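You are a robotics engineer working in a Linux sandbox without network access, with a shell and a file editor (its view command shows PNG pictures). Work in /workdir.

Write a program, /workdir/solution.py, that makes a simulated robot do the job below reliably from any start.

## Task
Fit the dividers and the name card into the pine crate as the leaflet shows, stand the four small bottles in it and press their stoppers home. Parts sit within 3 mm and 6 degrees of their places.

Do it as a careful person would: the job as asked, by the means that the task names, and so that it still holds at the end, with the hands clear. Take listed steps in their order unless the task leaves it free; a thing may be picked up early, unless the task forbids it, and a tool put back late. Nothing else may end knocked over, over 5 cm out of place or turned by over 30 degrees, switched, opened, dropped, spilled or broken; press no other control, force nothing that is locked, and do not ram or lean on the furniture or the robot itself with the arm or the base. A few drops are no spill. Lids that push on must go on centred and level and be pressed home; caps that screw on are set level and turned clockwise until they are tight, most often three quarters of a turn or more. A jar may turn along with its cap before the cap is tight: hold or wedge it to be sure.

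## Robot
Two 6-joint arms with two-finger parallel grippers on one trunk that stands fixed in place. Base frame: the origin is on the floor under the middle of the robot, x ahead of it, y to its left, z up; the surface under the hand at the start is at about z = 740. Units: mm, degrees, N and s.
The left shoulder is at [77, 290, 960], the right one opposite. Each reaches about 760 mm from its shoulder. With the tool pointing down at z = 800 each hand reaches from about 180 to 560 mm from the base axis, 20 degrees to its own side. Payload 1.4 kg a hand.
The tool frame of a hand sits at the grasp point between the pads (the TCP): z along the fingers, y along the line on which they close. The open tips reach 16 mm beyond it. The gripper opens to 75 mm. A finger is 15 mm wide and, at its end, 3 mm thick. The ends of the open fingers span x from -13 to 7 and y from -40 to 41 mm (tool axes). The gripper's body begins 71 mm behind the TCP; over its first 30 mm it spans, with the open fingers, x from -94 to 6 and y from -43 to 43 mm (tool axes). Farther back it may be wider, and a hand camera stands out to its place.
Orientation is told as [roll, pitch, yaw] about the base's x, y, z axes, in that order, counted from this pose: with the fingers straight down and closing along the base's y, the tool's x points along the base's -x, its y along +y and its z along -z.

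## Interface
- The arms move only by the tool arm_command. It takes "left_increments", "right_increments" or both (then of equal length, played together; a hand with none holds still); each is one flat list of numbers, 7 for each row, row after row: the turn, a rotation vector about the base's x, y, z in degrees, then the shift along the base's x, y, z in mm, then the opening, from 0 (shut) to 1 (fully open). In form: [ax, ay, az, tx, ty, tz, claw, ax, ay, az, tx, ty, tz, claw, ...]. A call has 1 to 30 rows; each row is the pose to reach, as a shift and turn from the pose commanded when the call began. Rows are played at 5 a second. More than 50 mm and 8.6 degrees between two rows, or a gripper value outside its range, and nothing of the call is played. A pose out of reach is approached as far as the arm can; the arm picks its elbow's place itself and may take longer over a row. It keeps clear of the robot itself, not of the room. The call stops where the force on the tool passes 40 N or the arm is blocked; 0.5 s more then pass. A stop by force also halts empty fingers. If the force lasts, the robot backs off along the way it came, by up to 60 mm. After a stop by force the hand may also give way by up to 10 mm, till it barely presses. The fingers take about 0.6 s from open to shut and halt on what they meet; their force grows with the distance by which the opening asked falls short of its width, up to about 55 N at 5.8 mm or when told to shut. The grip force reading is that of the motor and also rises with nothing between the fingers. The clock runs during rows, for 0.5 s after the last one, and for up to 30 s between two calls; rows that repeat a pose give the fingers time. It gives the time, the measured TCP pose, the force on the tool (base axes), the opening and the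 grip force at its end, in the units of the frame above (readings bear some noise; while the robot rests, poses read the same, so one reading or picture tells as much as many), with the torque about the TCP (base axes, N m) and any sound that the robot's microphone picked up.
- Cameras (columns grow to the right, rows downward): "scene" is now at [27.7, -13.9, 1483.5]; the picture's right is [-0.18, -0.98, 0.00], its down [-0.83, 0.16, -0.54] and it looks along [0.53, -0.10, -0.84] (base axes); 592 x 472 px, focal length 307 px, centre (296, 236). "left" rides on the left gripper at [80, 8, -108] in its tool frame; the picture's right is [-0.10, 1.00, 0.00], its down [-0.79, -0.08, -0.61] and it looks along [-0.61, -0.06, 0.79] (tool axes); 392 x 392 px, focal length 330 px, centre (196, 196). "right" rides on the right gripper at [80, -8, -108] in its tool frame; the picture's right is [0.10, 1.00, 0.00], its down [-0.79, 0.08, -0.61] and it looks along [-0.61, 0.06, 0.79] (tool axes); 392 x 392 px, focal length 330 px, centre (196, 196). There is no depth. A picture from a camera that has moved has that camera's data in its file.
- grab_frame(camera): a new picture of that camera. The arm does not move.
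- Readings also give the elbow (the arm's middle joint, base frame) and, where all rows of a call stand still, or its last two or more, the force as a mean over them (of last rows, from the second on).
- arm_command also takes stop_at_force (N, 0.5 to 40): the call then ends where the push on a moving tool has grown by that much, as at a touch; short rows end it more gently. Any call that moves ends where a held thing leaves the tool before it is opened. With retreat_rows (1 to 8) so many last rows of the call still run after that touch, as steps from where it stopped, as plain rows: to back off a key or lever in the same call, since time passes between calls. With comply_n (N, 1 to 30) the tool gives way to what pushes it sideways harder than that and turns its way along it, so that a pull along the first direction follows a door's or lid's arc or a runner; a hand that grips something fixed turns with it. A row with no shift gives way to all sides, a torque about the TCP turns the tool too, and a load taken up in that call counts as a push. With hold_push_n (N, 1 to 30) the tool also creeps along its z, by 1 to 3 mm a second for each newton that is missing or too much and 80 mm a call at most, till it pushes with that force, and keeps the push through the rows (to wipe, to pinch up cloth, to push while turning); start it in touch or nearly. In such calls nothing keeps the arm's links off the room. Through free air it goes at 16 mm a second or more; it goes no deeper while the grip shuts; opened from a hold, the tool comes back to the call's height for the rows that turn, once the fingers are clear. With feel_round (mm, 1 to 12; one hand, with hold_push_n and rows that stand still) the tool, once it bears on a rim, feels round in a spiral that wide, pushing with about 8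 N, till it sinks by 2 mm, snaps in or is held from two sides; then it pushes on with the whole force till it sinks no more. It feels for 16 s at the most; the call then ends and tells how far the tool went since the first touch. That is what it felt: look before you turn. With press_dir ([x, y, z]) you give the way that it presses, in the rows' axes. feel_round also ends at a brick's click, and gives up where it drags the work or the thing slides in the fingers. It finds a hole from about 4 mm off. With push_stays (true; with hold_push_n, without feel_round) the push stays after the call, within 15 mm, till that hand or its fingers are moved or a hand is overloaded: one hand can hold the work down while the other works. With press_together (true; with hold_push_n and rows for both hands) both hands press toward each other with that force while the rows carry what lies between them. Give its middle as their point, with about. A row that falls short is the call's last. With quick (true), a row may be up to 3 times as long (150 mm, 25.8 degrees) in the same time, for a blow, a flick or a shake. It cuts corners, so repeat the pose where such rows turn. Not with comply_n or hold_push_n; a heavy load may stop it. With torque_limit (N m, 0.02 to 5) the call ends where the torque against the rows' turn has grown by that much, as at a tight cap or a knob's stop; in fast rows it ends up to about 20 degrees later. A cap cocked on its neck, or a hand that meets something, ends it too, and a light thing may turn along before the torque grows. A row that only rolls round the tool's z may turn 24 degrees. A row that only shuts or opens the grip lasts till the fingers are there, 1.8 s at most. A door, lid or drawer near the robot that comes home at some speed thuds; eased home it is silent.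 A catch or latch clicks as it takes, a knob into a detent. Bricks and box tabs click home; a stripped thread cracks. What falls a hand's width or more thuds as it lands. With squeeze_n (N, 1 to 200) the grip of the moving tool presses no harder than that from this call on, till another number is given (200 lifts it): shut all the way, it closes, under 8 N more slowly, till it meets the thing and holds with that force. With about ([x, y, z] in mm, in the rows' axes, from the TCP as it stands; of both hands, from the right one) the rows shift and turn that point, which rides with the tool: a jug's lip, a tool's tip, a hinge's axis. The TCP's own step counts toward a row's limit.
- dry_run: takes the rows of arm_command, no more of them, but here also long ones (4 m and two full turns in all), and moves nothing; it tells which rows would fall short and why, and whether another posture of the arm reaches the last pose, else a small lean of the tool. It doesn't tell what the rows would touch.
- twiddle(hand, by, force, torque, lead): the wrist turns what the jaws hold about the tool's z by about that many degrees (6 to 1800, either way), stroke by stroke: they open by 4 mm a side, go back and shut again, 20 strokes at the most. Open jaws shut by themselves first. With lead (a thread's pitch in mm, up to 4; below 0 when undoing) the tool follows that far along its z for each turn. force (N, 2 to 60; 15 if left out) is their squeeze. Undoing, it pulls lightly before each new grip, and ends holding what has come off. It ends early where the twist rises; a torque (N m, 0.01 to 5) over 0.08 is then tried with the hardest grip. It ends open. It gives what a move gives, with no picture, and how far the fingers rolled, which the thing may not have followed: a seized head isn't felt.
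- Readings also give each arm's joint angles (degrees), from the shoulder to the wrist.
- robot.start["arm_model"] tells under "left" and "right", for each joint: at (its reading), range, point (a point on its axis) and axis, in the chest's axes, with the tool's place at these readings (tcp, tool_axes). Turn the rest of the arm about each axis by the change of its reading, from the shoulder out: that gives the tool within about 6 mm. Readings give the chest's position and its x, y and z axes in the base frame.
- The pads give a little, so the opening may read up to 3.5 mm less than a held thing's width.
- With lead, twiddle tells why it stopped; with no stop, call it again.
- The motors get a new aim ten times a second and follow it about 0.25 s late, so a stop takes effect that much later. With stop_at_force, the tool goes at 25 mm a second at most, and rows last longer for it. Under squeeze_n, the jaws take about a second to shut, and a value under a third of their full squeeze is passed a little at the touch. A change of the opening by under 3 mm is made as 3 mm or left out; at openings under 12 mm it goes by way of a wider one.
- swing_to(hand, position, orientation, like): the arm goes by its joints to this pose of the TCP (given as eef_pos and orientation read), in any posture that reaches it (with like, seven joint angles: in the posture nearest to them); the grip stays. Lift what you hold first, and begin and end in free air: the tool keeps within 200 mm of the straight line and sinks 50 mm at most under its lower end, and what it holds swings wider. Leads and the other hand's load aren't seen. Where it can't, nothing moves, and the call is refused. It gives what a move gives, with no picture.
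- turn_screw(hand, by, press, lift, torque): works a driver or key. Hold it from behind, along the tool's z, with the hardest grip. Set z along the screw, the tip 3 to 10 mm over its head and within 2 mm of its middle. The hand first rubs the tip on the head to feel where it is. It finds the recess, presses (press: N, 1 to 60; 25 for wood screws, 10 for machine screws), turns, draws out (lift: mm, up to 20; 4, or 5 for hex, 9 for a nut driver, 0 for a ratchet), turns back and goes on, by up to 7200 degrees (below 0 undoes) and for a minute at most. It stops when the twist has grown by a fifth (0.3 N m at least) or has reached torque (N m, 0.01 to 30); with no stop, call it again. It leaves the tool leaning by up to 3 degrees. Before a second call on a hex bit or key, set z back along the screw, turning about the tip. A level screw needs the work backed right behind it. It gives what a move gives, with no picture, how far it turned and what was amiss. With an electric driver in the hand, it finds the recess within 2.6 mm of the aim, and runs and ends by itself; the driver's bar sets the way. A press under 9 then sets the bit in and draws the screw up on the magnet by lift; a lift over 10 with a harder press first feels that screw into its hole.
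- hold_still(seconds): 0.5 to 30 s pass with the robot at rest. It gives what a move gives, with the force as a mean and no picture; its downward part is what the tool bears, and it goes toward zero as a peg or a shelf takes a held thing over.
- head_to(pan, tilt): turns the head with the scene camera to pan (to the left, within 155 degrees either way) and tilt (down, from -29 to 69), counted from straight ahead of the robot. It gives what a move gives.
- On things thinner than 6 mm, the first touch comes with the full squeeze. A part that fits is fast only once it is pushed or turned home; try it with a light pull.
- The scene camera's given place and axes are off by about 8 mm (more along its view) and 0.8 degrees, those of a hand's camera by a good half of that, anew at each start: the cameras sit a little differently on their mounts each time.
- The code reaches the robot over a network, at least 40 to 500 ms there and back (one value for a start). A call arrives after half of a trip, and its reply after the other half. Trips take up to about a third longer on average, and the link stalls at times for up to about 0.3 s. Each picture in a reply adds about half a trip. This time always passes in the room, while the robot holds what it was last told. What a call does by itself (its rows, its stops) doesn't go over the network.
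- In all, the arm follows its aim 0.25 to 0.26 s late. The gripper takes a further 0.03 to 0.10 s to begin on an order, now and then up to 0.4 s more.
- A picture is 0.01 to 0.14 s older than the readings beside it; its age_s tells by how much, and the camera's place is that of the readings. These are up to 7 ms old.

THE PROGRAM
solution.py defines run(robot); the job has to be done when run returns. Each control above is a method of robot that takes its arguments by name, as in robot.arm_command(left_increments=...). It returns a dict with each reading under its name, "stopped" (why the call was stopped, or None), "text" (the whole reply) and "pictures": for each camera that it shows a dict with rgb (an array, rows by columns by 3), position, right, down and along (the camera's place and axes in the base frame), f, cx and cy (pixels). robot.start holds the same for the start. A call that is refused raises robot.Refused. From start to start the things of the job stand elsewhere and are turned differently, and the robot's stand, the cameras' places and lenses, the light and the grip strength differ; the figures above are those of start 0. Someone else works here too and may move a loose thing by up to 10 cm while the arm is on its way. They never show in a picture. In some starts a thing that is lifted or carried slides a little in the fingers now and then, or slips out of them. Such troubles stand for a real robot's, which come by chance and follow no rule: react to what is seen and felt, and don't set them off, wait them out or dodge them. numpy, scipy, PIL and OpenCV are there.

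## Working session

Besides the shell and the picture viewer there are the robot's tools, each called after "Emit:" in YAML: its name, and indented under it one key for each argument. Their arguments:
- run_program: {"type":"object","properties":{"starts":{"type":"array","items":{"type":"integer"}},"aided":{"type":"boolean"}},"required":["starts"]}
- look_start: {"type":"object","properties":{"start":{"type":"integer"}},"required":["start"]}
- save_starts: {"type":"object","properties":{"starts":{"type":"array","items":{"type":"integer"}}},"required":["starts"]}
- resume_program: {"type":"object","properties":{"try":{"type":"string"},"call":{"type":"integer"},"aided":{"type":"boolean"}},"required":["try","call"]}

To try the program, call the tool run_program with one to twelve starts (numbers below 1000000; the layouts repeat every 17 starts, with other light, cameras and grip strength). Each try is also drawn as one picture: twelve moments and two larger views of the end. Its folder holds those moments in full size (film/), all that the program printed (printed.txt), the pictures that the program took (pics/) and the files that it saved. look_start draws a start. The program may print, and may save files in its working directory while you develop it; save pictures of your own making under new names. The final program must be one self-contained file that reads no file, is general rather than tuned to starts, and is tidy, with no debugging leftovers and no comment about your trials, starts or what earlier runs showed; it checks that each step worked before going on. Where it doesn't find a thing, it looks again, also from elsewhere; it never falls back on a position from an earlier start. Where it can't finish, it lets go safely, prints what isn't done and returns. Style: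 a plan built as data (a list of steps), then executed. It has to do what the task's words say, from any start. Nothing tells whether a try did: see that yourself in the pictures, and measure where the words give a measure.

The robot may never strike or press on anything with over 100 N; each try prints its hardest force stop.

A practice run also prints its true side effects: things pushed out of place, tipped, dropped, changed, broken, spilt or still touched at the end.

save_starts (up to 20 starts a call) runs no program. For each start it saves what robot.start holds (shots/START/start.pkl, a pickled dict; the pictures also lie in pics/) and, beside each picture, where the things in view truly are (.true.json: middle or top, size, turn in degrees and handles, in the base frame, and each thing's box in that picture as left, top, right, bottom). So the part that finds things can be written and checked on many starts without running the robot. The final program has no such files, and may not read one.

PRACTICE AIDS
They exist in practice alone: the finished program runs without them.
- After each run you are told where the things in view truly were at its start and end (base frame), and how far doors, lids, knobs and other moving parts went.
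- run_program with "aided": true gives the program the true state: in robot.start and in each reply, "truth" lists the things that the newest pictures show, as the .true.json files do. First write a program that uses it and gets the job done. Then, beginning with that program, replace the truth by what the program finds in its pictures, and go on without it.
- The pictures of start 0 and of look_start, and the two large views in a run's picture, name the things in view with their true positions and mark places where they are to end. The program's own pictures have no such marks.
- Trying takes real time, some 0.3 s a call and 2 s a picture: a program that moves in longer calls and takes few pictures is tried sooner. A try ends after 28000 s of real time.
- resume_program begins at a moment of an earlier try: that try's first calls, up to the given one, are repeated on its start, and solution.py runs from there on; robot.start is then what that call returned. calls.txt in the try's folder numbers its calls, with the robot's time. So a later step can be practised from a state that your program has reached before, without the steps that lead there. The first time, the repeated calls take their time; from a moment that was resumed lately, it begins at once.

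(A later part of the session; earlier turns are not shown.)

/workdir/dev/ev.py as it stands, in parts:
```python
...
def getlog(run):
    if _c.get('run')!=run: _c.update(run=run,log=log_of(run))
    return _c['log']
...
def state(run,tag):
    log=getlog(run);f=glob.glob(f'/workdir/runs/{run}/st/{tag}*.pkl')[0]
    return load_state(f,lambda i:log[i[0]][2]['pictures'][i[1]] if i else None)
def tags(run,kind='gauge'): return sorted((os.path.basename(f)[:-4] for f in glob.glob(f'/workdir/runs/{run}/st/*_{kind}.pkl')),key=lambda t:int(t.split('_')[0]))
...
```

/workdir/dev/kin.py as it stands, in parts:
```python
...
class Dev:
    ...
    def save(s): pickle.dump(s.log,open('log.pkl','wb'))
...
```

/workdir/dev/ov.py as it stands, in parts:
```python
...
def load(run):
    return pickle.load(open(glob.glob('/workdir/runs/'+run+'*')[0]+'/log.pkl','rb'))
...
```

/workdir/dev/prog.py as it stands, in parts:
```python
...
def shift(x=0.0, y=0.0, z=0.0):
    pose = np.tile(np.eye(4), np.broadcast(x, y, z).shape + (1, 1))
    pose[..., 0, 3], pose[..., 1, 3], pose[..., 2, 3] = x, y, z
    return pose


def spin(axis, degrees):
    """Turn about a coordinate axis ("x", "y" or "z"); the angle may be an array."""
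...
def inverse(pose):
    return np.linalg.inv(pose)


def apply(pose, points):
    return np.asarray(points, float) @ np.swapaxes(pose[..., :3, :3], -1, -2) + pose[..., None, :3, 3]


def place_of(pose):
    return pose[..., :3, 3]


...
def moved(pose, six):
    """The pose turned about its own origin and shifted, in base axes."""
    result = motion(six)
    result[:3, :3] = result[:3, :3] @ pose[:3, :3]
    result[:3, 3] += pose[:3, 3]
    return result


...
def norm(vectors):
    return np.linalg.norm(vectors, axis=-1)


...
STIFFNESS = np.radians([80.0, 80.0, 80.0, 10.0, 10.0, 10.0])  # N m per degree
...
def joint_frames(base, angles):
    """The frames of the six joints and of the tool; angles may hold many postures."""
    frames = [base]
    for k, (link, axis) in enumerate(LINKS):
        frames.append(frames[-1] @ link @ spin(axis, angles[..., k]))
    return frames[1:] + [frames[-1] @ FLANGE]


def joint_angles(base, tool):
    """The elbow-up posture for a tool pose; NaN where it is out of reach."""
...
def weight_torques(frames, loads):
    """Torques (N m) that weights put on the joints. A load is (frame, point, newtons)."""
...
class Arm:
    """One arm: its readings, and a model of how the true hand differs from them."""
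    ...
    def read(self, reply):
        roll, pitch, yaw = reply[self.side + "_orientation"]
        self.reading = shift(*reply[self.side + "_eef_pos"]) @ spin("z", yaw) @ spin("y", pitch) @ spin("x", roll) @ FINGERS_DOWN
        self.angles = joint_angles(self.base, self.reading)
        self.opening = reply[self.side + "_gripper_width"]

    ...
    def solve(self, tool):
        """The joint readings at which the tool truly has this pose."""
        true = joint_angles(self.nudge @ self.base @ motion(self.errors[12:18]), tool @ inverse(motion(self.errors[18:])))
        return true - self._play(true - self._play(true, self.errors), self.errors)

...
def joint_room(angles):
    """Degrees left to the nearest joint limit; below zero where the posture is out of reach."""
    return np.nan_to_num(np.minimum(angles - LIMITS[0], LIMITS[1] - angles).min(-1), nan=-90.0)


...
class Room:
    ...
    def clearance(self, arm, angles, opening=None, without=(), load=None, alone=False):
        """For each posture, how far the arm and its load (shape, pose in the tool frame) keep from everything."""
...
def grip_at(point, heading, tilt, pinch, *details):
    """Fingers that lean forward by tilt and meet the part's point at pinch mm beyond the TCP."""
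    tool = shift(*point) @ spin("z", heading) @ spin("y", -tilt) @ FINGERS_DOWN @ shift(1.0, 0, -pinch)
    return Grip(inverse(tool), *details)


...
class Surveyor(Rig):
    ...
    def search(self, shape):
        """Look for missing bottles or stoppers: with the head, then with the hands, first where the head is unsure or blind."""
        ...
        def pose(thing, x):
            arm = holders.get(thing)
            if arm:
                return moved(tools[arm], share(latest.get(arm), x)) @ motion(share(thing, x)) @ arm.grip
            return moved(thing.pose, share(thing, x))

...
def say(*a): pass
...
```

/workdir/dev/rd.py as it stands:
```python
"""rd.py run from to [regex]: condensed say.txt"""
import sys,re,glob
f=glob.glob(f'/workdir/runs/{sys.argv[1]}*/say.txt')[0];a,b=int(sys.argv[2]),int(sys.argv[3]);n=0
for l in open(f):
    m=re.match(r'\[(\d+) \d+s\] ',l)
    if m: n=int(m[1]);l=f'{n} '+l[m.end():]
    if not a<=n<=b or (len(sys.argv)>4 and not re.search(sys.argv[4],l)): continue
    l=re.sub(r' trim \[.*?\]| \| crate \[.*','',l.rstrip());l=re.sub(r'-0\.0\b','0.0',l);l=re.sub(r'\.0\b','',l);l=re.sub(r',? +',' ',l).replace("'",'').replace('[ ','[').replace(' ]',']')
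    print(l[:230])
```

View /workdir/v/s.png

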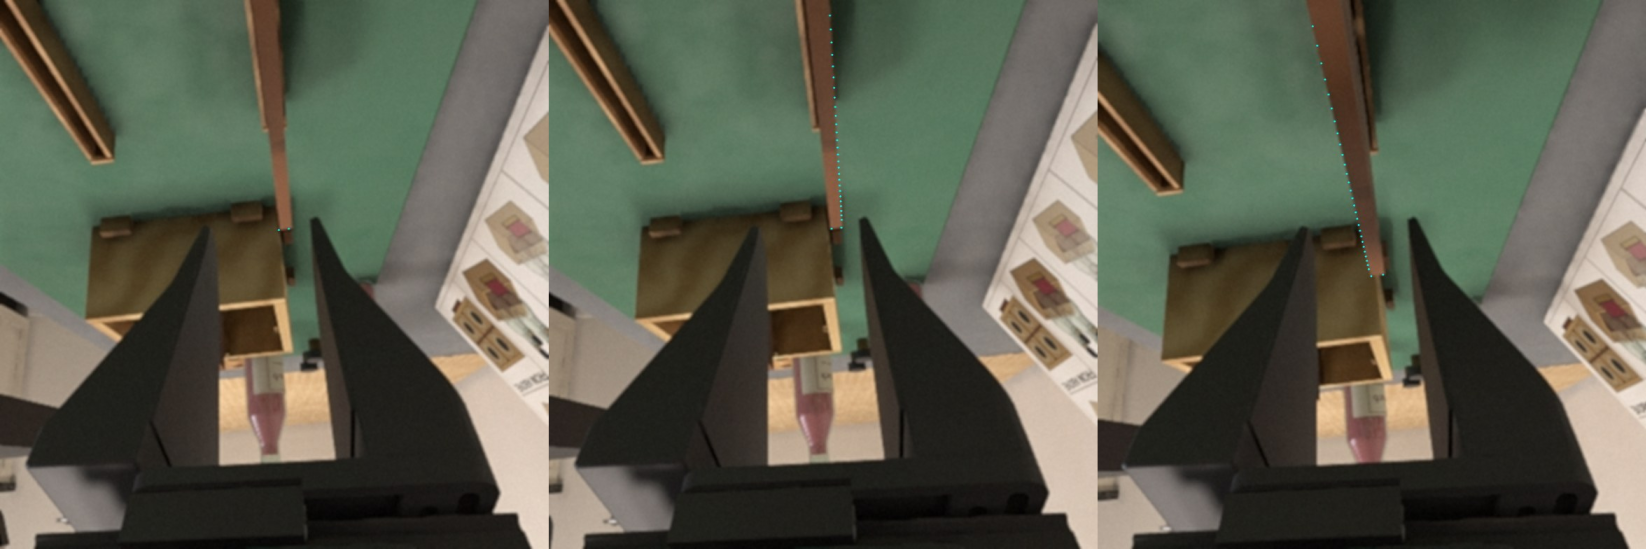

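```bash
cd /workdir; cat > dev/t32.py <<'E'
from ev import *
for run in ['010_start52','010_start53','010_start59','010_start65','010_start66']:
    job=state(run,tags(run,'step')[1])[0];room=job.room;arm=room.arms[0]
    th=next(t for t in room.things if t.name=='short divider');print(run,place_of(th.pose),arm.errors[12:18].round(1))
    room.things=[t for t in room.things if t.name!='long divider']
    for side in (1,-1):
     for offset in (-45,-30,0,30,45):
      line=''
      for tilt in (20,30,40,45,50,55,60,65):
        g=grip_at((0,-side*offset,69),90*side,tilt,0,5,30,0,True);tcp=place_of(inverse(g.pose))
        best=None
        for yaw in np.arange(0,12,.5):
            for s in (1,-1):
                tool=th.pose@shift(*tcp)@spin('z',s*yaw)@shift(*-tcp)@inverse(g.pose)
                q=arm.solve(np.array([tool,shift(z=18)@tool]))
                if joint_room(q).min()>2 and q[:,2].min()>-60: best=(yaw,room.clearance(arm,q,30,[th],alone=True).min(),room.clearance(arm,q,30,[],alone=True).min());break
            if best: break
        line+=' %d:'%tilt+('%4.1f/%3.0f'%best[:2] if best else '   -    ')
      if '/' in line: print(side,'%4d'%offset,line)
E
cd dev; python3 t32.py
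```

```text
010_start52 [597.4  282.29 749.  ] [ 0.2 -0.5  0.9 -0.6 11.8  0.4]
1  -45  20:   -     30:   -     40:   -     45:11.5/ 32 50:11.5/ 28 55:11.5/ 28 60:11.5/ 19 65:   -    
-1  -45  20:   -     30:   -     40: 7.5/ 40 45: 6.5/ 40 50: 6.0/ 41 55: 5.5/ 32 60: 5.5/ 19 65: 6.0/  6
-1  -30  20:   -     30:   -     40: 8.0/ 40 45: 7.5/ 40 50: 7.0/ 41 55: 7.0/ 32 60: 7.0/ 19 65: 7.0/  6
-1    0  20:   -     30:   -     40:10.5/ 40 45: 9.5/ 40 50: 9.5/ 41 55: 9.5/ 32 60: 9.5/ 19 65:10.0/  6
010_start53 [604.39 370.54 749.  ] [ 0.2 -0.4 -0.3 -9.2  4.2 -0. ]
1  -45  20:   -     30:   -     40:   -     45:10.0/ 31 50: 8.5/ 27 55: 7.5/ 26 60: 6.5/ 19 65: 6.0/  6
1  -30  20:   -     30:   -     40:   -     45:10.5/ 17 50: 9.0/ 12 55: 8.0/ 11 60: 7.5/ 12 65: 7.0/  6
1    0  20:   -     30:   -     40:   -     45:   -     50:11.0/-16 55:10.0/-18 60: 9.5/-17 65: 9.5/-15
010_start59 [606.64 364.49 749.  ] [-0.1 -0.5  0.1 11.8 -8.7 -0.4]
1  -45  20:   -     30:11.0/ 39 40: 5.0/ 36 45: 4.0/ 28 50: 3.0/ 24 55: 3.0/ 24 60: 2.5/ 19 65: 3.0/  6
1  -30  20:   -     30:10.5/ 39 40: 5.5/ 23 45: 4.5/ 15 50: 4.0/ 10 55: 3.5/  9 60: 3.5/ 10 65: 4.0/  6
1    0  20:   -     30:10.5/ 30 40: 7.0/  4 45: 6.0/ -9 50: 5.5/-19 55: 5.5/-20 60: 6.0/-19 65: 6.0/-17
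1   30  20:   -     30:   -     40: 8.5/  1 45: 8.0/-10 50: 8.0/-19 55: 8.0/-21 60: 8.5/-22 65: 9.0/-24
1   45  20:   -     30:   -     40:10.0/  6 45: 9.5/ -4 50: 9.5/-11 55: 9.5/-11 60: 9.5/-12 65:10.0/-11
010_start65 [620.97 206.09 749.  ] [ 0.1 -0.7  0.2 24.1 -5.   4.2]
-1  -45  20:   -     30:   -     40: 6.0/ 40 45: 4.0/ 40 50: 3.0/ 41 55: 2.5/ 32 60: 2.5/ 19 65: 2.5/  6
-1  -30  20:   -     30:   -     40: 6.0/ 40 45: 4.5/ 40 50: 4.0/ 41 55: 3.5/ 32 60: 3.0/ 19 65: 3.0/  6
-1    0  20:   -     30:11.5/ 39 40: 7.0/ 40 45: 6.0/ 40 50: 5.5/ 41 55: 5.0/ 32 60: 5.0/ 19 65: 5.5/  6
-1   30  20:   -     30:   -     40: 8.5/ 40 45: 7.5/ 40 50: 7.5/ 41 55: 7.5/ 32 60: 7.5/ 19 65: 8.0/  6
-1   45  20:   -     30:   -     40: 9.5/ 40 45: 9.0/ 40 50: 8.5/ 41 55: 8.5/ 35 60: 9.0/ 23 65: 9.0/ 10
010_start66 [606.69 380.61 749.  ] [ 0.  -0.6  0.4  1.7  7.   0.9]
1  -45  20:   -     30:   -     40: 9.5/ 38 45: 7.5/ 30 50: 6.0/ 25 55: 5.5/ 25 60: 5.0/ 19 65: 4.5/  6
1  -30  20:   -     30:   -     40:10.0/ 25 45: 8.0/ 16 50: 7.0/ 11 55: 6.0/ 10 60: 6.0/ 11 65: 5.5/  6
1    0  20:   -     30:   -     40:11.0/  5 45: 9.5/ -8 50: 8.5/-17 55: 8.0/-19 60: 8.0/-18 65: 8.0/-16
1   30  20:   -     30:   -     40:   -     45:11.5/-11 50:11.0/-20 55:10.5/-22 60:10.5/-23 65:10.5/-25
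```

```bash
cd /workdir; python3 dev/rd.py 010_start51 428 530 | grep -v "^[0-9]* survey" | cut -c1-200 | head -60
```

```text
428 ===== put in the stopper of the back right bottle
428 plan stopper [571. -261. 764.] 0 right tilt 30 [-5. 0. 32.] lean 0 score 32 direct
431 gauge [stopper] n [[65]] sup [0.92] x [[-0.1 -0.4 0 0.4 -5.1 -1.1]]
431 truth stopper [95. -303. 15.] tilt 0 yaw 100 | err [-1.6 -4.8 -1.2] lean 0.4 yaw 0.2
431 weigh 0.89
433 gauge [stopper] n [[65 21]] sup [0.61] x [[0 -0.1 0 -0.6 0.1 0.5]]
433 truth stopper [95. -303. 15.] tilt 0 yaw 100 | err [-2.2 -4.7 -0.7] lean 0.5 yaw 0.2
433 weigh 0.83
435 closed 27.7 lag [-0.08 0.16 -0.74] off [0.09 0.03 -0.07 -0.43 -0.22 -0.6]
436 lifted 27.7 [-1.13 0.38 -5.59]
437 gauge [stopper] n [[39]] sup [0.91] x [[0.1 -1.3 -0.1 -0.9 0.2 0.8]]
437 truth stopper [94. -304. 40.] tilt 1 yaw 100 | err [-1. -3.2 -0.7] lean 1.2 yaw 0.1
439 look left 32 0.95 [-87. 275. 91.]
443 gauge [stopper bottle crate] n [[41 41] [80 48] [4 6]] sup [0.84 0.54 0.33] x [[0.1 -0.3 0 -0.5 0.4 1] [0 0.1 0.1 -0.4 -6 -2.3] [0.2 0.3 -0.1 0.1 0 -0.2] [-0.1 0.1 0 1.1 3.8 0]]
443 truth stopper [28. -44. 215.] tilt 4 yaw 128 | err [1.5 -4.2 -0.3] lean 2.7 yaw 28.9
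443 RETRY out of the right arms reach
443 TROUBLE out of the right arms reach
443 ===== stand the back right bottle in the crate
445 gauge [stopper] n [[40]] sup [0.98] x [[0 -1.4 0 -0.2 0.1 0.5]]
445 truth stopper [91. -303. 41.] tilt 1 yaw 100 | err [-0.3 -3.7 -1.5] lean 1.3 yaw 0.4
446 down 6 lag [-1.2 -0.02 0.03]
447 down 0 lag [-0.41 0.23 -0.54]
448 down -4 lag [1.44 1. 3.06]
448 release lag [1.44 1. 3.06]
454 look left 466 0.76 [5. 73. 325.]
455 look right 73 0.81 [40. -296. 220.]
460 gauge [bottle bottle bottle bottle crate] n [[85 79 0] [118 103 0] [8 55 0] [62 83 0] [115 58 0]] sup [0.55 0.74 0.59 0.69 0.93] x [[0.1 -0.3 0.2 0.5 -0.8 -0.1] [0 -0.1 -0.1 0.7 -0.8 0.4] [0 0 0 0
460 truth bottle [27. -39. 103.] tilt 0 yaw 143 | err [0.3 6.9 -0.1] lean 0 yaw 0.2
460 truth bottle [-32. -34. 103.] tilt 0 yaw -67 | err [0.1 -1.1 0.] lean 0.2 yaw 0.2
460 truth bottle [32. 35. 103.] tilt 0 yaw 86 | err [-0.5 0.1 -0.] lean 0.2 yaw 0.2
460 truth bottle [-30. 34. 103.] tilt 0 yaw -54 | err [0.2 -1.6 -0.] lean 0.2 yaw 0.2
460 plan bottle [505. 9. 852.] 0 right tilt 35 [-2. 0. 180.] lean 0 score 36 direct
464 gauge [bottle] n [[108]] sup [0.8] x [[0 -0.1 0 -0.4 -8.1 0.9]]
464 truth bottle [27. -39. 103.] tilt 0 yaw 143 | err [-0.3 -1.2 0.8] lean 0 yaw 0.2
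466 gauge [bottle] n [[57 118]] sup [0.63] x [[-0.1 -0.2 0 2 -1.5 -0.1]]
466 truth bottle [27. -39. 103.] tilt 0 yaw 143 | err [1.5 -2.6 0.8] lean 0.2 yaw 0.2
468 closed 25.9 lag [-0.79 -0.36 -0.22] off [0.01 0.03 0.04 -0.75 -0.04 0.25]
469 lifted 25.9 [0.45 0.28 0.12]
470 gauge [bottle] n [[94]] sup [0.87] x [[-0.3 -0.1 0.2 0 0 0.3]]
470 truth bottle [29. -37. 189.] tilt 1 yaw 143 | err [0.4 -2.7 1.8] lean 0.7 yaw 30.2
472 look left 364 0.76 [-175. 287. 232.]
476 gauge [bottle crate] n [[73 92 0] [96 0 0]] sup [0.74 0.97] x [[-0.1 -0.2 0.4 1 2.3 -0.4] [0 0.1 0 0.3 0.2 -2.6] [0 0 0 0 0 0] [0 0.1 0 -0.2 0 0.4]]
476 truth bottle [29. -30. 190.] tilt 0 yaw 143 | err [1.9 -2.2 -1.1] lean 0.2 yaw 29.9
480 gauge [bottle crate] calm n [[75 94 0] [97 0 0]] sup [0.76 0.98] x [[0 0 0 -0.1 0 -0.1] [0 0 0 0.3 0 0.2] [0 0 0 0 0 0] [0 -0.1 0 0.1 0 -0.1]]
480 truth bottle [30. -32. 182.] tilt 0 yaw 143 | err [1.4 -1.8 -0.9] lean 0 yaw 30
480 aim [[-0.1 1.1 -0.9]] lag [-1.25 0.92 -1.13] w 3.41
484 gauge [bottle crate] calm n [[77 95 0] [97 0 0]] sup [0.79 0.98] x [[0 0 0 -0.1 0 -0.1] [0 0 0 0 0 0] [0 0 0 0 0 0] [0 -0.1 0 0.1 0 -0.1]]
484 truth bottle [29. -32. 181.] tilt 0 yaw 143 | err [2.2 -2.1 -1.3] lean 0.3 yaw 29.9
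484 aim [[-0.5 1.4 -2.3]] lag [-1.03 0.86 -2.35] w 3.02
488 gauge [bottle crate] calm n [[76 99 0] [96 0 0]] sup [0.8 0.97] x [[0 0 0 0 0.1 0] [0 0 0 0 0 0] [0 0 0 0 0 0] [0 0 0 0 0 -0.1]]
488 truth bottle [29. -33. 178.] tilt 1 yaw 143 | err [0.7 -1.2 -0.9] lean 0.6 yaw 30.1
488 aim [[-2.6 1.9 -4.9]] lag [-3.24 0.42 -4.96] w 2.83
492 gauge [bottle crate] calm n [[77 101 0] [97 0 0]] sup [0.82 0.98] x [[0 0 0 0 0.3 0.3] [0 0 0 -0.2 0.2 -0.9] [0 0 0 0 0 0] [0 0 0 0 0 0.1]]
492 truth bottle [28. -34. 175.] tilt 1 yaw 143 | err [1.3 -1.2 -0.1] lean 0.8 yaw 29.9
492 aim [[-3.8 1.3 -7.1]] lag [-3.73 -1.17 -6.21] w 2.57
493 pass lag [-4.02 -1.99 -6.74]
494 pass lag [-3.21 -2.08 -6.88]
495 pass lag [-4.62 -2.25 -7.23]
499 gauge [bottle crate] calm n [[43 89 0] [95 1 0]] sup [0.74 0.93] x [[0 0 0 -0.2 -0.2 -0.3] [0 0 0 0 -0.3 0.4] [0 0 0 0 0 0] [0.2 -0.9 -0.1 0.2 0 -0.3]]
499 truth bottle [27. -36. 105.] tilt 0 yaw 142 | err [-0.1 -0.2 -1.5] lean 0.3 yaw 30.1
```

```bash
cd /workdir; cat > dev/t33.py <<'E'
from ev import *
run,side,a,b=sys.argv[1],sys.argv[2],int(sys.argv[3]),int(sys.argv[4])
log=getlog(run);arm=Arm(side,log[0][2]);aim=arm.aim
for i,(n,k,o) in enumerate(log[:b+1]):
    if n=='arm_command' and side+'_increments' in k:
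        r=np.reshape(k[side+'_increments'],(-1,7));rows=np.array([moved(aim,x[:6]) for x in r]);aim=rows[-1];arm.read(o)
        if o['stopped']: aim=arm.reading
        if i>=a:
            q=joint_angles(arm.base,rows)
            print(i,len(r),'cmd',q[-1].round(1),'got-cmd',(arm.angles-q[-1]).round(1),'true-mine',(np.array(o[side+'_joint angles'])-arm.angles*(1,1,1,1,1,1)).round(1) if 0 else '',o[side+'_joint angles'],'minelbow',q[:,2].min().round(1),o['stopped'] or '')
            if len(sys.argv)>5: print(o['text'][:600])
E
cd dev; python3 t33.py 010_start51 right 436 495
```

```text
436 8 cmd [ 3.2 43.3 -3.2 18.   1.   2.3] got-cmd [ 0.   0.7 -0.1 -0.1 -0.   0.3] true-mine  [3.2, 44.0, 0.0, 86.8, 17.9, 89.0, 2.6] minelbow -4.0 
439 18 cmd [ 33.5  55.9 -69.9  74.4   1.4   2.9] got-cmd [-1.3  1.6 -1.   0.1 -1.1  0.6] true-mine  [32.2, 57.4, 0.0, 19.4, 74.3, 89.8, 3.5] minelbow -69.9 
444 18 cmd [ 3.1 43.8 -4.3 19.6  1.4  2.4] got-cmd [ 0.1  0.3  0.4 -0.1  0.1 -0. ] true-mine  [3.2, 44.2, 0.0, 86.0, 19.6, 88.6, 2.5] minelbow -65.9 
446 15 cmd [ 3.  47.1 -4.8 18.2  1.6  2.5] got-cmd [ 0.1 -0.3  0.6 -0.4 -0.2  0.1] true-mine  [3.1, 46.8, 0.0, 85.8, 17.8, 88.7, 2.6] minelbow -5.5 
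447 9 cmd [ 3.  47.8 -4.5 17.2  1.6  2.5] got-cmd [-0.  -0.1  0.4 -0.4  0.   0.2] true-mine  [3.0, 47.7, 0.0, 85.9, 16.8, 88.4, 2.6] minelbow -5.5 
448 9 cmd [ 3.  48.3 -4.4 16.6  1.6  2.5] got-cmd [ 0.1 -0.3  0.  -0.  -0.   0.1] true-mine  [3.1, 47.9, 0.0, 85.7, 16.5, 88.4, 2.5] minelbow -5.2 
449 2 cmd [ 3.1 47.9 -4.4 16.5  1.5  2.6] got-cmd [ 0.  -0.1  0.1 -0.1  0.  -0.1] true-mine  [3.1, 47.8, 0.0, 85.7, 16.5, 88.4, 2.5] minelbow -4.4 
450 4 cmd [ 3.1 47.9 -4.4 16.5  1.5  2.6] got-cmd [ 0.  -0.1  0.2 -0.2  0.  -0.1] true-mine  [3.1, 47.8, 0.0, 85.9, 16.3, 88.4, 2.5] minelbow -4.4 
451 9 cmd [ 3.3 37.6  1.9 20.6  1.5  2.7] got-cmd [-0.1  0.4 -0.2  0.   0.1  0.2] true-mine  [3.2, 38.0, 0.0, 91.8, 20.5, 88.4, 2.8] minelbow -3.3 
453 20 cmd [-55.  -0. -10.  80.  -0.   0.] got-cmd [ 0.2 -0.   0.8 -0.7 -0.1  0.2] true-mine  [-54.8, 0.0, 0.0, 80.8, 79.3, 90.1, 0.2] minelbow -10.0 
456 4 cmd [-55.   0. -10.  80.  -0.   0.] got-cmd [ 0.2 -0.   0.5 -0.4 -0.2  0.2] true-mine  [-54.8, 0.0, 0.0, 80.5, 79.6, 90.1, 0.2] minelbow -10.0 
457 22 cmd [ 12.6  37.8 -36.6  71.9  30.  -85.6] got-cmd [-0.1 -0.9  1.1 -0.8 -0.1  0.7] true-mine  [12.5, 37.0, 0.0, 54.4, 71.3, 60.1, -85.0] minelbow -36.6 
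461 4 cmd [ 12.6  37.8 -36.6  71.9  30.  -85.6] got-cmd [-0.1 -0.7  0.8 -0.5 -0.1  0.3] true-mine  [12.5, 37.0, 0.0, 54.4, 71.3, 60.1, -85.3] minelbow -36.6 
463 15 cmd [ 34.4  31.1 -21.6  44.2   0.3   3.3] got-cmd [-0.  -0.5  0.6  0.3  0.1 -0.2] true-mine  [34.4, 30.6, 0.0, 68.8, 44.5, 89.6, 3.1] minelbow -34.1 
465 14 cmd [ 33.4  34.3 -20.9  40.    0.9   2.5] got-cmd [-0.1  0.1  0.4 -0.6 -0.   0.2] true-mine  [33.3, 34.5, 0.0, 69.4, 39.5, 89.1, 2.6] minelbow -21.9 
467 13 cmd [ 33.1  37.8 -22.3  37.9   0.9   2.2] got-cmd [-0.  -0.3  0.5 -0.3 -0.   0. ] true-mine  [33.1, 37.6, 0.0, 68.1, 37.7, 89.1, 2.2] minelbow -23.3 
468 6 cmd [ 33.1  37.8 -22.3  37.9   0.9   2.2] got-cmd [ 0.  -0.3  0.5 -0.3  0.  -0. ] true-mine  [33.2, 37.6, 0.0, 68.1, 37.7, 89.0, 2.1] minelbow -22.3 
469 19 cmd [ 33.1  41.9 -52.6  59.7   1.1   2.2] got-cmd [-0.1  1.2  1.   2.   0.2  0. ] true-mine  [33.0, 43.1, 0.0, 38.5, 61.6, 88.7, 2.3] minelbow -53.4 
472 9 cmd [ 33.6  46.3 -61.1  64.    0.4   2.7] got-cmd [ 0.3  0.7  2.   1.4 -0.2  0.3] true-mine  [33.9, 47.0, 0.0, 31.0, 65.5, 89.8, 3.0] minelbow -61.1 
477 12 cmd [ 33.7  43.3 -53.8  59.4   0.3   2.7] got-cmd [ 0.1  1.3  1.   2.2 -0.1  0.1] true-mine  [33.8, 44.7, 0.0, 37.3, 61.6, 89.8, 2.7] minelbow -57.1 
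481 11 cmd [ 33.7  43.5 -54.1  59.8   0.4   2.7] got-cmd [-0.   1.   2.   1.5  0.   0.2] true-mine  [33.6, 44.5, 0.0, 37.9, 61.3, 89.6, 2.8] minelbow -55.0 
485 11 cmd [ 33.7  43.9 -54.4  60.2   0.3   2.7] got-cmd [0.1 1.  2.  1.4 0.1 0. ] true-mine  [33.7, 44.9, 0.0, 37.6, 61.7, 89.6, 2.7] minelbow -55.3 
489 11 cmd [ 33.7  44.  -54.4  60.4   0.3   2.7] got-cmd [-0.   0.8  2.4  1.1  0.1  0.1] true-mine  [33.7, 44.8, 0.0, 38.0, 61.5, 89.7, 2.8] minelbow -55.3 
493 12 cmd [ 33.7  42.1 -48.   56.2   0.3   2.6] got-cmd [ 0.   1.3  1.3  1.7 -0.1  0. ] true-mine  [33.7, 43.3, 0.0, 43.3, 57.9, 89.9, 2.7] minelbow -52.4 
494 9 cmd [ 33.8  41.  -45.7  55.    0.2   2.8] got-cmd [-0.   0.9  2.   1.1 -0.1 -0. ] true-mine  [33.8, 41.9, 0.0, 46.2, 56.2, 89.9, 2.8] minelbow -47.7 
495 13 cmd [ 33.8  39.7 -40.4  51.    0.2   2.8] got-cmd [ 0.   1.1  1.7  1.5 -0.  -0. ] true-mine  [33.9, 40.8, 0.0, 51.2, 52.6, 89.9, 2.8] minelbow -45.6 
```

```bash
cd /workdir; cat > dev/t34.py <<'E'
from ev import *
import re
rows=[]
for d in sorted(glob.glob('/workdir/runs/010_*')):
    run=os.path.basename(d);log=getlog(run);arms={s:Arm(s,log[0][2]) for s in('left','right')};aim={s:a.aim for s,a in arms.items()};info={}
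    for i,(n,k,o) in enumerate(log):
        for side,arm in arms.items():
            if n=='arm_command' and side+'_increments' in k:
                r=np.reshape(k[side+'_increments'],(-1,7));P=moved(aim[side],r[-1,:6]);aim[side]=P;arm.read(o)
                if o['stopped']: aim[side]=arm.reading
                q=joint_angles(arm.base,P);info[i]=(side,q,arm.angles-q)
    for l in open(d+'/say.txt'):
        m=re.match(r'\[(\d+) \d+s\] aim .* lag \[(.*)\] w (.*)',l)
        if m:
            i=max(j for j in info if j<=int(m[1]));side,q,dq=info[i]
            rows.append((int(run[9:]),side=='left',float(m[3]),*np.array(m[2].split(),float),*q,*dq))
R=np.array(rows);np.save('/tmp/aims.npy',R)
for loaded in (0,1):
    for lo,hi in((-70,-55),(-55,-45),(-45,-35),(-35,-20),(-20,0),(0,80)):
        s=R[((R[:,2]>0)==loaded)&(R[:,8]>=lo)&(R[:,8]<hi)]
        if len(s): print(loaded,lo,len(s),'lag mean',s[:,3:6].mean(0),'sd',s[:,3:6].std(0),'dq',s[:,12:].mean(0),'sd',s[:,12:].std(0))
for st in np.unique(R[:,0]):
    for left in (1,0):
        s=R[(R[:,0]==st)&(R[:,1]==left)&(R[:,2]>0)]
        if len(s): print(int(st),left,len(s),'lag',s[:,3:6].mean(0),s[:,3:6].std(0),'w',s[:,2].min(),s[:,2].max(),'dq',s[:,13:16].mean(0),'sd',s[:,13:16].std(0))
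E
cd dev; python3 t34.py
```

```text
0 -55 13 lag mean [-0.15 -0.43 -0.5 ] sd [0.7  0.7  1.97] dq [-0.01  0.03  0.05  0.01  0.   -0.01] sd [0.07 0.44 0.79 0.4  0.11 0.09]
0 -45 25 lag mean [-0.66  0.22 -1.37] sd [0.64 0.78 1.29] dq [-0.01  0.12  0.05  0.07  0.05 -0.02] sd [0.06 0.14 0.31 0.21 0.11 0.07]
0 -35 29 lag mean [-0.7   0.26 -1.1 ] sd [0.72 0.63 0.98] dq [-0.02  0.12  0.01  0.1   0.01 -0.02] sd [0.06 0.15 0.23 0.14 0.12 0.1 ]
0 -20 15 lag mean [-0.54  0.2  -1.15] sd [0.5  0.27 0.61] dq [ 0.01  0.09  0.11 -0.05 -0.03  0.01] sd [0.06 0.17 0.26 0.19 0.08 0.06]
0 0 15 lag mean [-0.69 -0.28 -0.82] sd [0.61 0.93 0.58] dq [-0.02 -0.02  0.11  0.09 -0.01  0.01] sd [0.09 0.16 0.25 0.18 0.17 0.08]
1 -70 5 lag mean [-0.72 -0.51 -1.98] sd [2.35 1.5  2.29] dq [0.01 1.17 1.16 1.59 0.04 0.11] sd [0.08 0.4  1.09 0.23 0.14 0.06]
1 -55 45 lag mean [-0.59  0.33 -0.11] sd [1.66 1.15 3.24] dq [ 0.01  1.31  0.92  2.11 -0.1   0.06] sd [0.06 0.28 0.78 0.65 0.21 0.08]
1 -45 59 lag mean [ 0.16 -0.6  -0.84] sd [1.54 1.33 2.49] dq [-0.01  1.52  0.68  2.21 -0.02  0.  ] sd [0.07 0.2  0.57 0.83 0.33 0.09]
1 -35 68 lag mean [-1.24 -0.55 -2.22] sd [1.5  1.11 1.98] dq [ 0.01  1.29  1.13  2.08 -0.06  0.02] sd [0.07 0.18 0.32 0.8  0.17 0.1 ]
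1 -20 66 lag mean [-0.4  -0.69 -1.16] sd [1.37 0.88 1.79] dq [0.   1.36 0.85 2.   0.02 0.  ] sd [0.07 0.15 0.3  0.67 0.26 0.1 ]
1 0 18 lag mean [-0.86 -0.91 -0.36] sd [1.15 0.99 1.04] dq [-0.    1.04  1.    3.02  0.08  0.  ] sd [0.1  0.18 0.23 0.63 0.12 0.09]
51 0 63 lag [-1.96 -0.32 -3.11] [1.06 1.17 1.93] w 2.43 3.6 dq [1.21 1.35 1.83] sd [0.22 0.39 0.63]
55 1 46 lag [ 0.14 -1.52  0.76] [1.38 0.64 1.61] w 3.6 4.47 dq [1.38 0.57 2.05] sd [0.2  0.38 0.64]
55 0 27 lag [-0.91  0.27 -2.7 ] [1.7 1.4 2. ] w 2.47 3.31 dq [1.51 1.1  3.13] sd [0.16 0.36 0.62]
57 1 17 lag [-1.24 -0.61 -1.27] [0.82 0.66 0.79] w 3.24 3.59 dq [1.07 1.03 1.8 ] sd [0.21 0.3  0.88]
57 0 10 lag [-1.05 -1.16 -2.65] [1.2  0.78 1.96] w 3.27 3.75 dq [1.57 1.36 3.36] sd [0.18 0.62 0.56]
60 1 7 lag [ 0.73 -1.1  -1.47] [1.39 1.31 1.19] w 2.96 3.48 dq [1.36 0.55 1.44] sd [0.25 0.59 0.15]
60 0 15 lag [0.01 0.52 2.76] [1.58 1.   2.49] w 3.6 4.63 dq [1.36 0.38 2.2 ] sd [0.21 0.5  0.31]
64 1 10 lag [-0.54 -0.65 -0.23] [0.8  1.07 1.11] w 3.49 3.98 dq [1.39 0.78 2.31] sd [0.14 0.42 0.29]
64 0 26 lag [ 0.32  0.29 -0.74] [1.12 1.01 1.58] w 3.23 3.94 dq [1.52 0.79 2.64] sd [0.17 0.44 0.28]
67 1 26 lag [ 1.12 -0.53 -0.49] [0.84 0.52 1.09] w 3.32 3.67 dq [1.37 0.52 1.61] sd [0.18 0.31 0.66]
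67 0 14 lag [-0.82 -0.37 -0.96] [1.1  1.03 1.55] w 3.19 4.07 dq [1.2  1.07 1.87] sd [0.18 0.44 0.47]
```

```bash
cd /workdir; cat > dev/t35.py <<'E'
from ev import *
R=np.load('/tmp/aims.npy')
# displacement of the bottle's base by (got-cmd) less the nominal weight's sag
out=[];seq=0;last=None
for r in R:
    side='left' if r[1] else 'right';base=shift(60,300 if r[1] else -300,960);q=r[6:12];dq=r[12:]
    T=joint_frames(base,q+dq)[6];loaded=r[2]>0
    p=apply(inverse(T),[place_of(T)-(0,0,179 if loaded else 40)])[0];c=apply(inverse(T),[place_of(T)-(0,0,109)])[0]
    sag=3.4*loaded*weight_torques(joint_frames(base,q+dq),[(6,c,1.)])/STIFFNESS
    d=apply(T,[p])[0]-apply(joint_frames(base,q+sag)[6],[p])[0]
    key=(r[0],r[1],loaded)
    if last is None or last[0]!=key or abs(last[1]-q)[[0,4,5]].max()>2 or abs(last[1]-q).max()>5: seq+=1
    last=(key,q);out.append((seq,loaded,*d))
O=np.array(out)
for loaded in (0,1):
    S=O[O[:,1]==loaded];w=np.concatenate([np.diff(S[S[:,0]==s,2:],axis=0) for s in np.unique(S[:,0])])
    print(loaded,len(S),'rms all',np.sqrt((S[:,2:]**2).mean(0)),'mean',S[:,2:].mean(0),'within',w.std(0)/2**.5,len(w))
E
cd dev; python3 t35.py; cd ..; python3 dev/rd.py 010_start55 225 330 "aim|pass|land|RETRY|release|=====" | cut -c1-150; 
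```

```text
0 97 rms all [0.85 0.72 1.6 ] mean [-0.55  0.03 -1.06] within [0.5  0.4  1.16] 54
1 261 rms all [1.97 1.01 2.22] mean [-1.31 -0.24 -1.63] within [0.61 0.55 1.41] 186
225 aim [[-1.4 -1.5 0.2]] lag [-0.88 -1.28 1.19] w 4.08
229 aim [[1.1 -1.3 2.1]] lag [0.64 -1.61 1.96] w 4.13
233 aim [[1 -1.3 0.7]] lag [0.58 -1.49 0.91] w 4.29
237 aim [[1.1 -1.6 2]] lag [0.83 -1.01 1.95] w 4.30
238 land lag [1.05 -2.22 2.77]
239 release lag [-0.83 -1.13 1.02]
247 ===== stand the back right bottle in the crate
266 aim [[1.8 1 -0.1]] lag [0.91 1.8 -0.4] w 3.23
270 aim [[-0.4 1.1 -1.8]] lag [-0.56 0.4 -1.97] w 3.26
274 aim [[0.8 1.2 -0.6]] lag [-0.09 1.4 -0.82] w 3.14
278 aim [[-0.8 0.8 -1.5]] lag [-0.67 0.73 -1.82] w 3.16
279 pass lag [-0.01 0.79 -0.05]
280 pass lag [1.78 1.63 1.24]
281 pass lag [6.91 5.62 13.64]
281 RETRY the bottle caught on an edge
290 aim [[-1.3 -0.2 -1.4]] lag [-0.6 -0.82 -1.61] w 3.25
294 aim [[0.7 0.5 -1.4]] lag [0.09 1.19 -1.24] w 3.02
295 pass lag [-2.05 -0.59 -3.63]
296 pass lag [-2.64 0.01 -5.21]
297 pass lag [-0.44 -0.25 -2.47]
301 aim [[-3.5 1.2 -3.9]] lag [-2.92 -1.36 -4.17] w 3.14
305 aim [[-2 0.6 -1.8]] lag [-1.62 -0.34 -2.51] w 3.01
309 aim [[-2 1.4 -2.7]] lag [-2.82 -0.39 -2.91] w 2.92
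313 aim [[-4.3 1.4 -3.8]] lag [-4.32 -1.76 -4.39] w 3.03
314 land lag [-0.56 1.14 2.65]
315 release lag [-1.99 1. 1.25]
323 ===== stand the back right bottle in the crate
```

```bash
cd /workdir; for s in 60 64 57; do echo "#### $s"; grep -E "=====|TROUBLE|plan|RETRY" runs/010_start$s/say.txt | sed 's/; the commanded.*//' | cut -c1-140 | tail -n +7 | head -42; done
```

```text
#### 60
[92 225s] plan name card [342. 275. 775.] 0 left tilt 0 [-0. 13. 51.] lean 0 score 27 direct
[122 292s] ===== have all stoppers within reach
[133 330s] plan stopper [544.  -7. 764.] 0 right tilt 20 0 lean 0 score 28 (array([ 427., -164.,  749.]), 0)
[139 352s] TROUBLE the stopper is not where it was seen
[139 352s] ===== have all stoppers within reach
[155 401s] plan stopper [543.  -7. 764.] 0 right tilt 20 0 lean 0 score 29 (array([ 427., -164.,  749.]), 0)
[160 422s] TROUBLE the stopper is not where it was seen
[160 422s] ===== stand the back left bottle in the crate
[164 433s] plan bottle [286.  33. 844.] 0 left tilt 25 [ -2.   0. 180.] lean 0 score 39 direct
[217 533s] ===== stand the back right bottle in the crate
[217 533s] plan bottle [ 300. -302.  844.] 0 right tilt 30 [ -2.   0. 180.] lean 0 score 41 direct
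[245 588s] RETRY the bottle caught on an edge
[268 620s] RETRY the bottle caught on an edge
[290 650s] RETRY the bottle caught on an edge
[290 650s] TROUBLE the bottle caught on an edge
[290 650s] ===== stand the back right bottle in the crate
[303 689s] plan bottle [ 307. -307.  844.] 0 right tilt 30 [ -2.   0. 180.] lean 0 score 41 direct
[346 775s] ===== stand the back right bottle in the crate
[351 787s] plan bottle [476.  15. 852.] 0 left tilt 25 [ -2.   0. 180.] lean 0 score 41 direct
[371 833s] RETRY out of the left arm's reach
[371 833s] TROUBLE out of the left arm's reach
[371 833s] ===== stand the back right bottle in the crate
[372 842s] TROUBLE no free way for the left arm
[372 842s] ===== stand the back right bottle in the crate
[372 842s] TROUBLE no free way for the left arm
[372 842s] ===== stand the back right bottle in the crate
[372 842s] TROUBLE no free way for the left arm
[372 842s] ===== stand the back right bottle in the crate
[372 842s] TROUBLE no free way for the left arm
#### 64
[106 264s] ===== fit the name card
[106 264s] plan name card [380. 273. 775.] 0 left tilt 0 [-0. 13. 51.] lean 0 score 27 direct
[130 318s] ===== stand the back left bottle in the crate
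[130 318s] plan bottle [ 432. -153.  844.] 0 left tilt 40 [ -2.   0. 180.] lean 0 score 40 direct
[179 409s] ===== stand the back right bottle in the crate
[179 409s] plan bottle [ 522. -193.  844.] 0 right tilt 35 [ -2.   0. 180.] lean 0 score 40 direct
[235 498s] ===== stand the back left bottle in the crate
[240 510s] ===== stand the back right bottle in the crate
[245 525s] plan bottle [512.  12. 852.] 0 right tilt 40 [ -2.   0. 180.] lean 0 score 39 direct
[285 598s] ===== stand the back left bottle in the crate
[290 609s] ===== stand the back right bottle in the crate
[295 619s] plan bottle [512.  10. 852.] 0 right tilt 40 [ -2.   0. 180.] lean 0 score 39 direct
[347 702s] ===== stand the back left bottle in the crate
[352 714s] ===== stand the back right bottle in the crate
[357 729s] plan bottle [510.  13. 852.] 0 right tilt 40 [ -2.   0. 180.] lean 0 score 39 direct
[405 811s] ===== stand the back left bottle in the crate
[410 822s] ===== stand the front left bottle in the crate
[410 822s] plan bottle [617. -89. 845.] 0 right tilt 40 [ -2.   0. 180.] lean 0 score 38 direct
[458 904s] ===== stand the back right bottle in the crate
[463 916s] ===== stand the back left bottle in the crate
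[468 928s] plan bottle [512.  76. 852.] 0 left tilt 30 [ -2.   0. 180.] lean 0 score 36 direct
[517 1015s] ===== stand the back left bottle in the crate
[522 1025s] plan bottle [513.  73. 852.] 0 left tilt 30 [ -2.   0. 180.] lean 0 score 35 direct
[531 1053s] TROUBLE the left arm was stopped: stopped in row 9 (left hand): the held thing left the tool
#### 57
[114 273s] ===== fit the name card
[114 273s] plan name card [391. 424. 775.] 0 left tilt 0 [-0. 13. 51.] lean 0 score 26 direct
[139 328s] ===== have all stoppers within reach
[151 369s] ===== stand the back left bottle in the crate
[151 369s] plan bottle [467.  -2. 844.] 0 left tilt 25 [ -2.   0. 180.] lean 0 score 42 direct
[191 441s] ===== stand the back right bottle in the crate
[191 441s] plan bottle [ 582. -112.  843.] 0 right tilt 60 [ -2.   0. 179.] lean 0 score 37 direct
[239 518s] ===== stand the back right bottle in the crate
[244 528s] plan bottle [518. 161. 852.] 0 left tilt 30 [ -2.   0. 180.] lean 0 score 38 direct
[304 618s] ===== stand the front left bottle in the crate
[304 618s] plan bottle [621. 174. 845.] 0 left tilt 45 [ -2.   0. 180.] lean 0 score 38 direct
[357 704s] ===== stand the front right bottle in the crate
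[357 704s] plan bottle [ 343. -296.  766.] 90 right tilt 50 [-4.  0. 82.] lean 90 score 26 (array([ 570., -168.,  749.]), 0)
[360 717s] TROUBLE the bottle is not where it was seen
[360 717s] ===== stand the front right bottle in the crate
[364 729s] plan bottle [ 345. -336.  765.] 90 right tilt 50 [-4.  0. 82.] lean 90 score 26 (array([ 570., -168.,  749.]), 0)
[383 774s] plan bottle [ 571. -167.  844.] 0 right tilt 50 [ -2.   0. 180.] lean 0 score 36 direct
[431 859s] ===== put in the stopper of the back left bottle
[431 859s] plan stopper [337.  80. 765.] 0 left tilt 25 [-4.  0. 32.] lean 0 score 33 direct
[456 909s] ===== press home the stopper of the back left bottle
[462 923s] ===== put in the stopper of the back right bottle
[462 923s] plan stopper [349. -17. 764.] 0 left tilt 25 [-4.  0. 32.] lean 0 score 33 direct
[493 983s] ===== press home the stopper of the back right bottle
[499 998s] ===== put in the stopper of the front left bottle
[499 998s] plan stopper [367. -94. 765.] 0 left tilt 25 [-4.  0. 32.] lean 0 score 33 direct
[524 1050s] ===== press home the stopper of the front left bottle
[530 1064s] ===== put in the stopper of the front right bottle
[530 1064s] plan stopper [ 521. -277.  754.] 180 right tilt 135 [-6.  0.  0.] lean 180 score 20 (array([354., -14., 768.]), 95)
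[534 1087s] TROUBLE the stopper is not where it was seen
[534 1087s] ===== put in the stopper of the front right bottle
[549 1133s] plan stopper [ 565. -358.  755.] 180 right tilt 135 [-6.  0.  0.] lean 180 score 21 (array([354., -14., 768.]), 95)
[570 1196s] plan stopper [362.   0. 762.] 77 left tilt 60 [-7.  0. 29.] lean 77 score 20 direct
[588 1245s] RETRY the stopper could not be made out
[611 1278s] ===== stand the front right bottle in the crate
[618 1295s] ===== press home the stopper of the front right bottle
[627 1317s] ===== clear the hands
```

```bash
cd /workdir; cat > dev/t36.py <<'E'
import re,glob,sys,numpy as np
C={'back left':(1,1),'back right':(1,-1),'front left':(-1,1),'front right':(-1,-1)}
vec=lambda s:np.array(s.replace(',',' ').split(),float)
for d in sorted(glob.glob(f'/workdir/runs/{sys.argv[1]}*')):
    cell=None;st=0
    for l in open(d+'/say.txt'):
        n=re.match(r'\[(\d+)',l)
        if not n: continue
        m=re.search(r'===== stand the (.*) bottle',l)
        if m: cell=np.array(C[m[1]])*(30.1,34.6);name=m[1];st=0;na=0
        elif '=====' in l: cell=None
        if cell is None: continue
        m=re.search(r'plan bottle .* (left|right) tilt (\d+)',l)
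        if m: how=m[1][0]+m[2]
        m=re.search(r'truth bottle \[(.*?)\] tilt (\d+) .* err \[(.*?)\]',l)
        if m:
            t=vec(m[1]);e=vec(m[3]);tilt=m[2]
            if st==1 and np.linalg.norm(t[:2]-cell)<15:
                print(d[-2:],n[1],name[:7],how,na,'true',before.round(0),'t'+bt,'err',be,'aim',aim,'land',land.round(0),'rel',rel.round(0),'->',(t[:2]-cell).round(0),'err',e[:2],'BAD'*(np.linalg.norm(t[:2]-cell)>2.6));st=0
        m=re.search(r'aim \[\[(.*?)\]\]',l)
        if m: aim=vec(m[1]);before=t-(*cell,103);be=e;bt=tilt;na+=1
        m=re.search(r'land lag \[(.*?)\]',l)
        if m: land=vec(m[1])
        m=re.search(r'release lag \[(.*?)\]',l)
        if m and na: rel=vec(m[1]);st=1
E
python3 dev/t36.py 010 | sed 's/\[ */[/g; s/  */ /g; s/\. / /g; s/\.\]/]/g; s/-0\([] ]\)/0\1/g'
```

```text
Traceback (most recent call last):
  File "/workdir/dev/t36.py", line 19, in <module>
    print(d[-2:],n[1],name[:7],how,na,'true',before.round(0),'t'+bt,'err',be,'aim',aim,'land',land.round(0),'rel',rel.round(0),'->',(t[:2]-cell).round(0),'err',e[:2],'BAD'*(np.linalg.norm(t[:2]-cell)>2.6));st=0
                                                                                                                                                                      ~~~~~^^~~~~~~~~~~~~~~~~~~~~~~~~~~~~~~~
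TypeError: can't multiply sequence by non-int of type 'numpy.bool'
```

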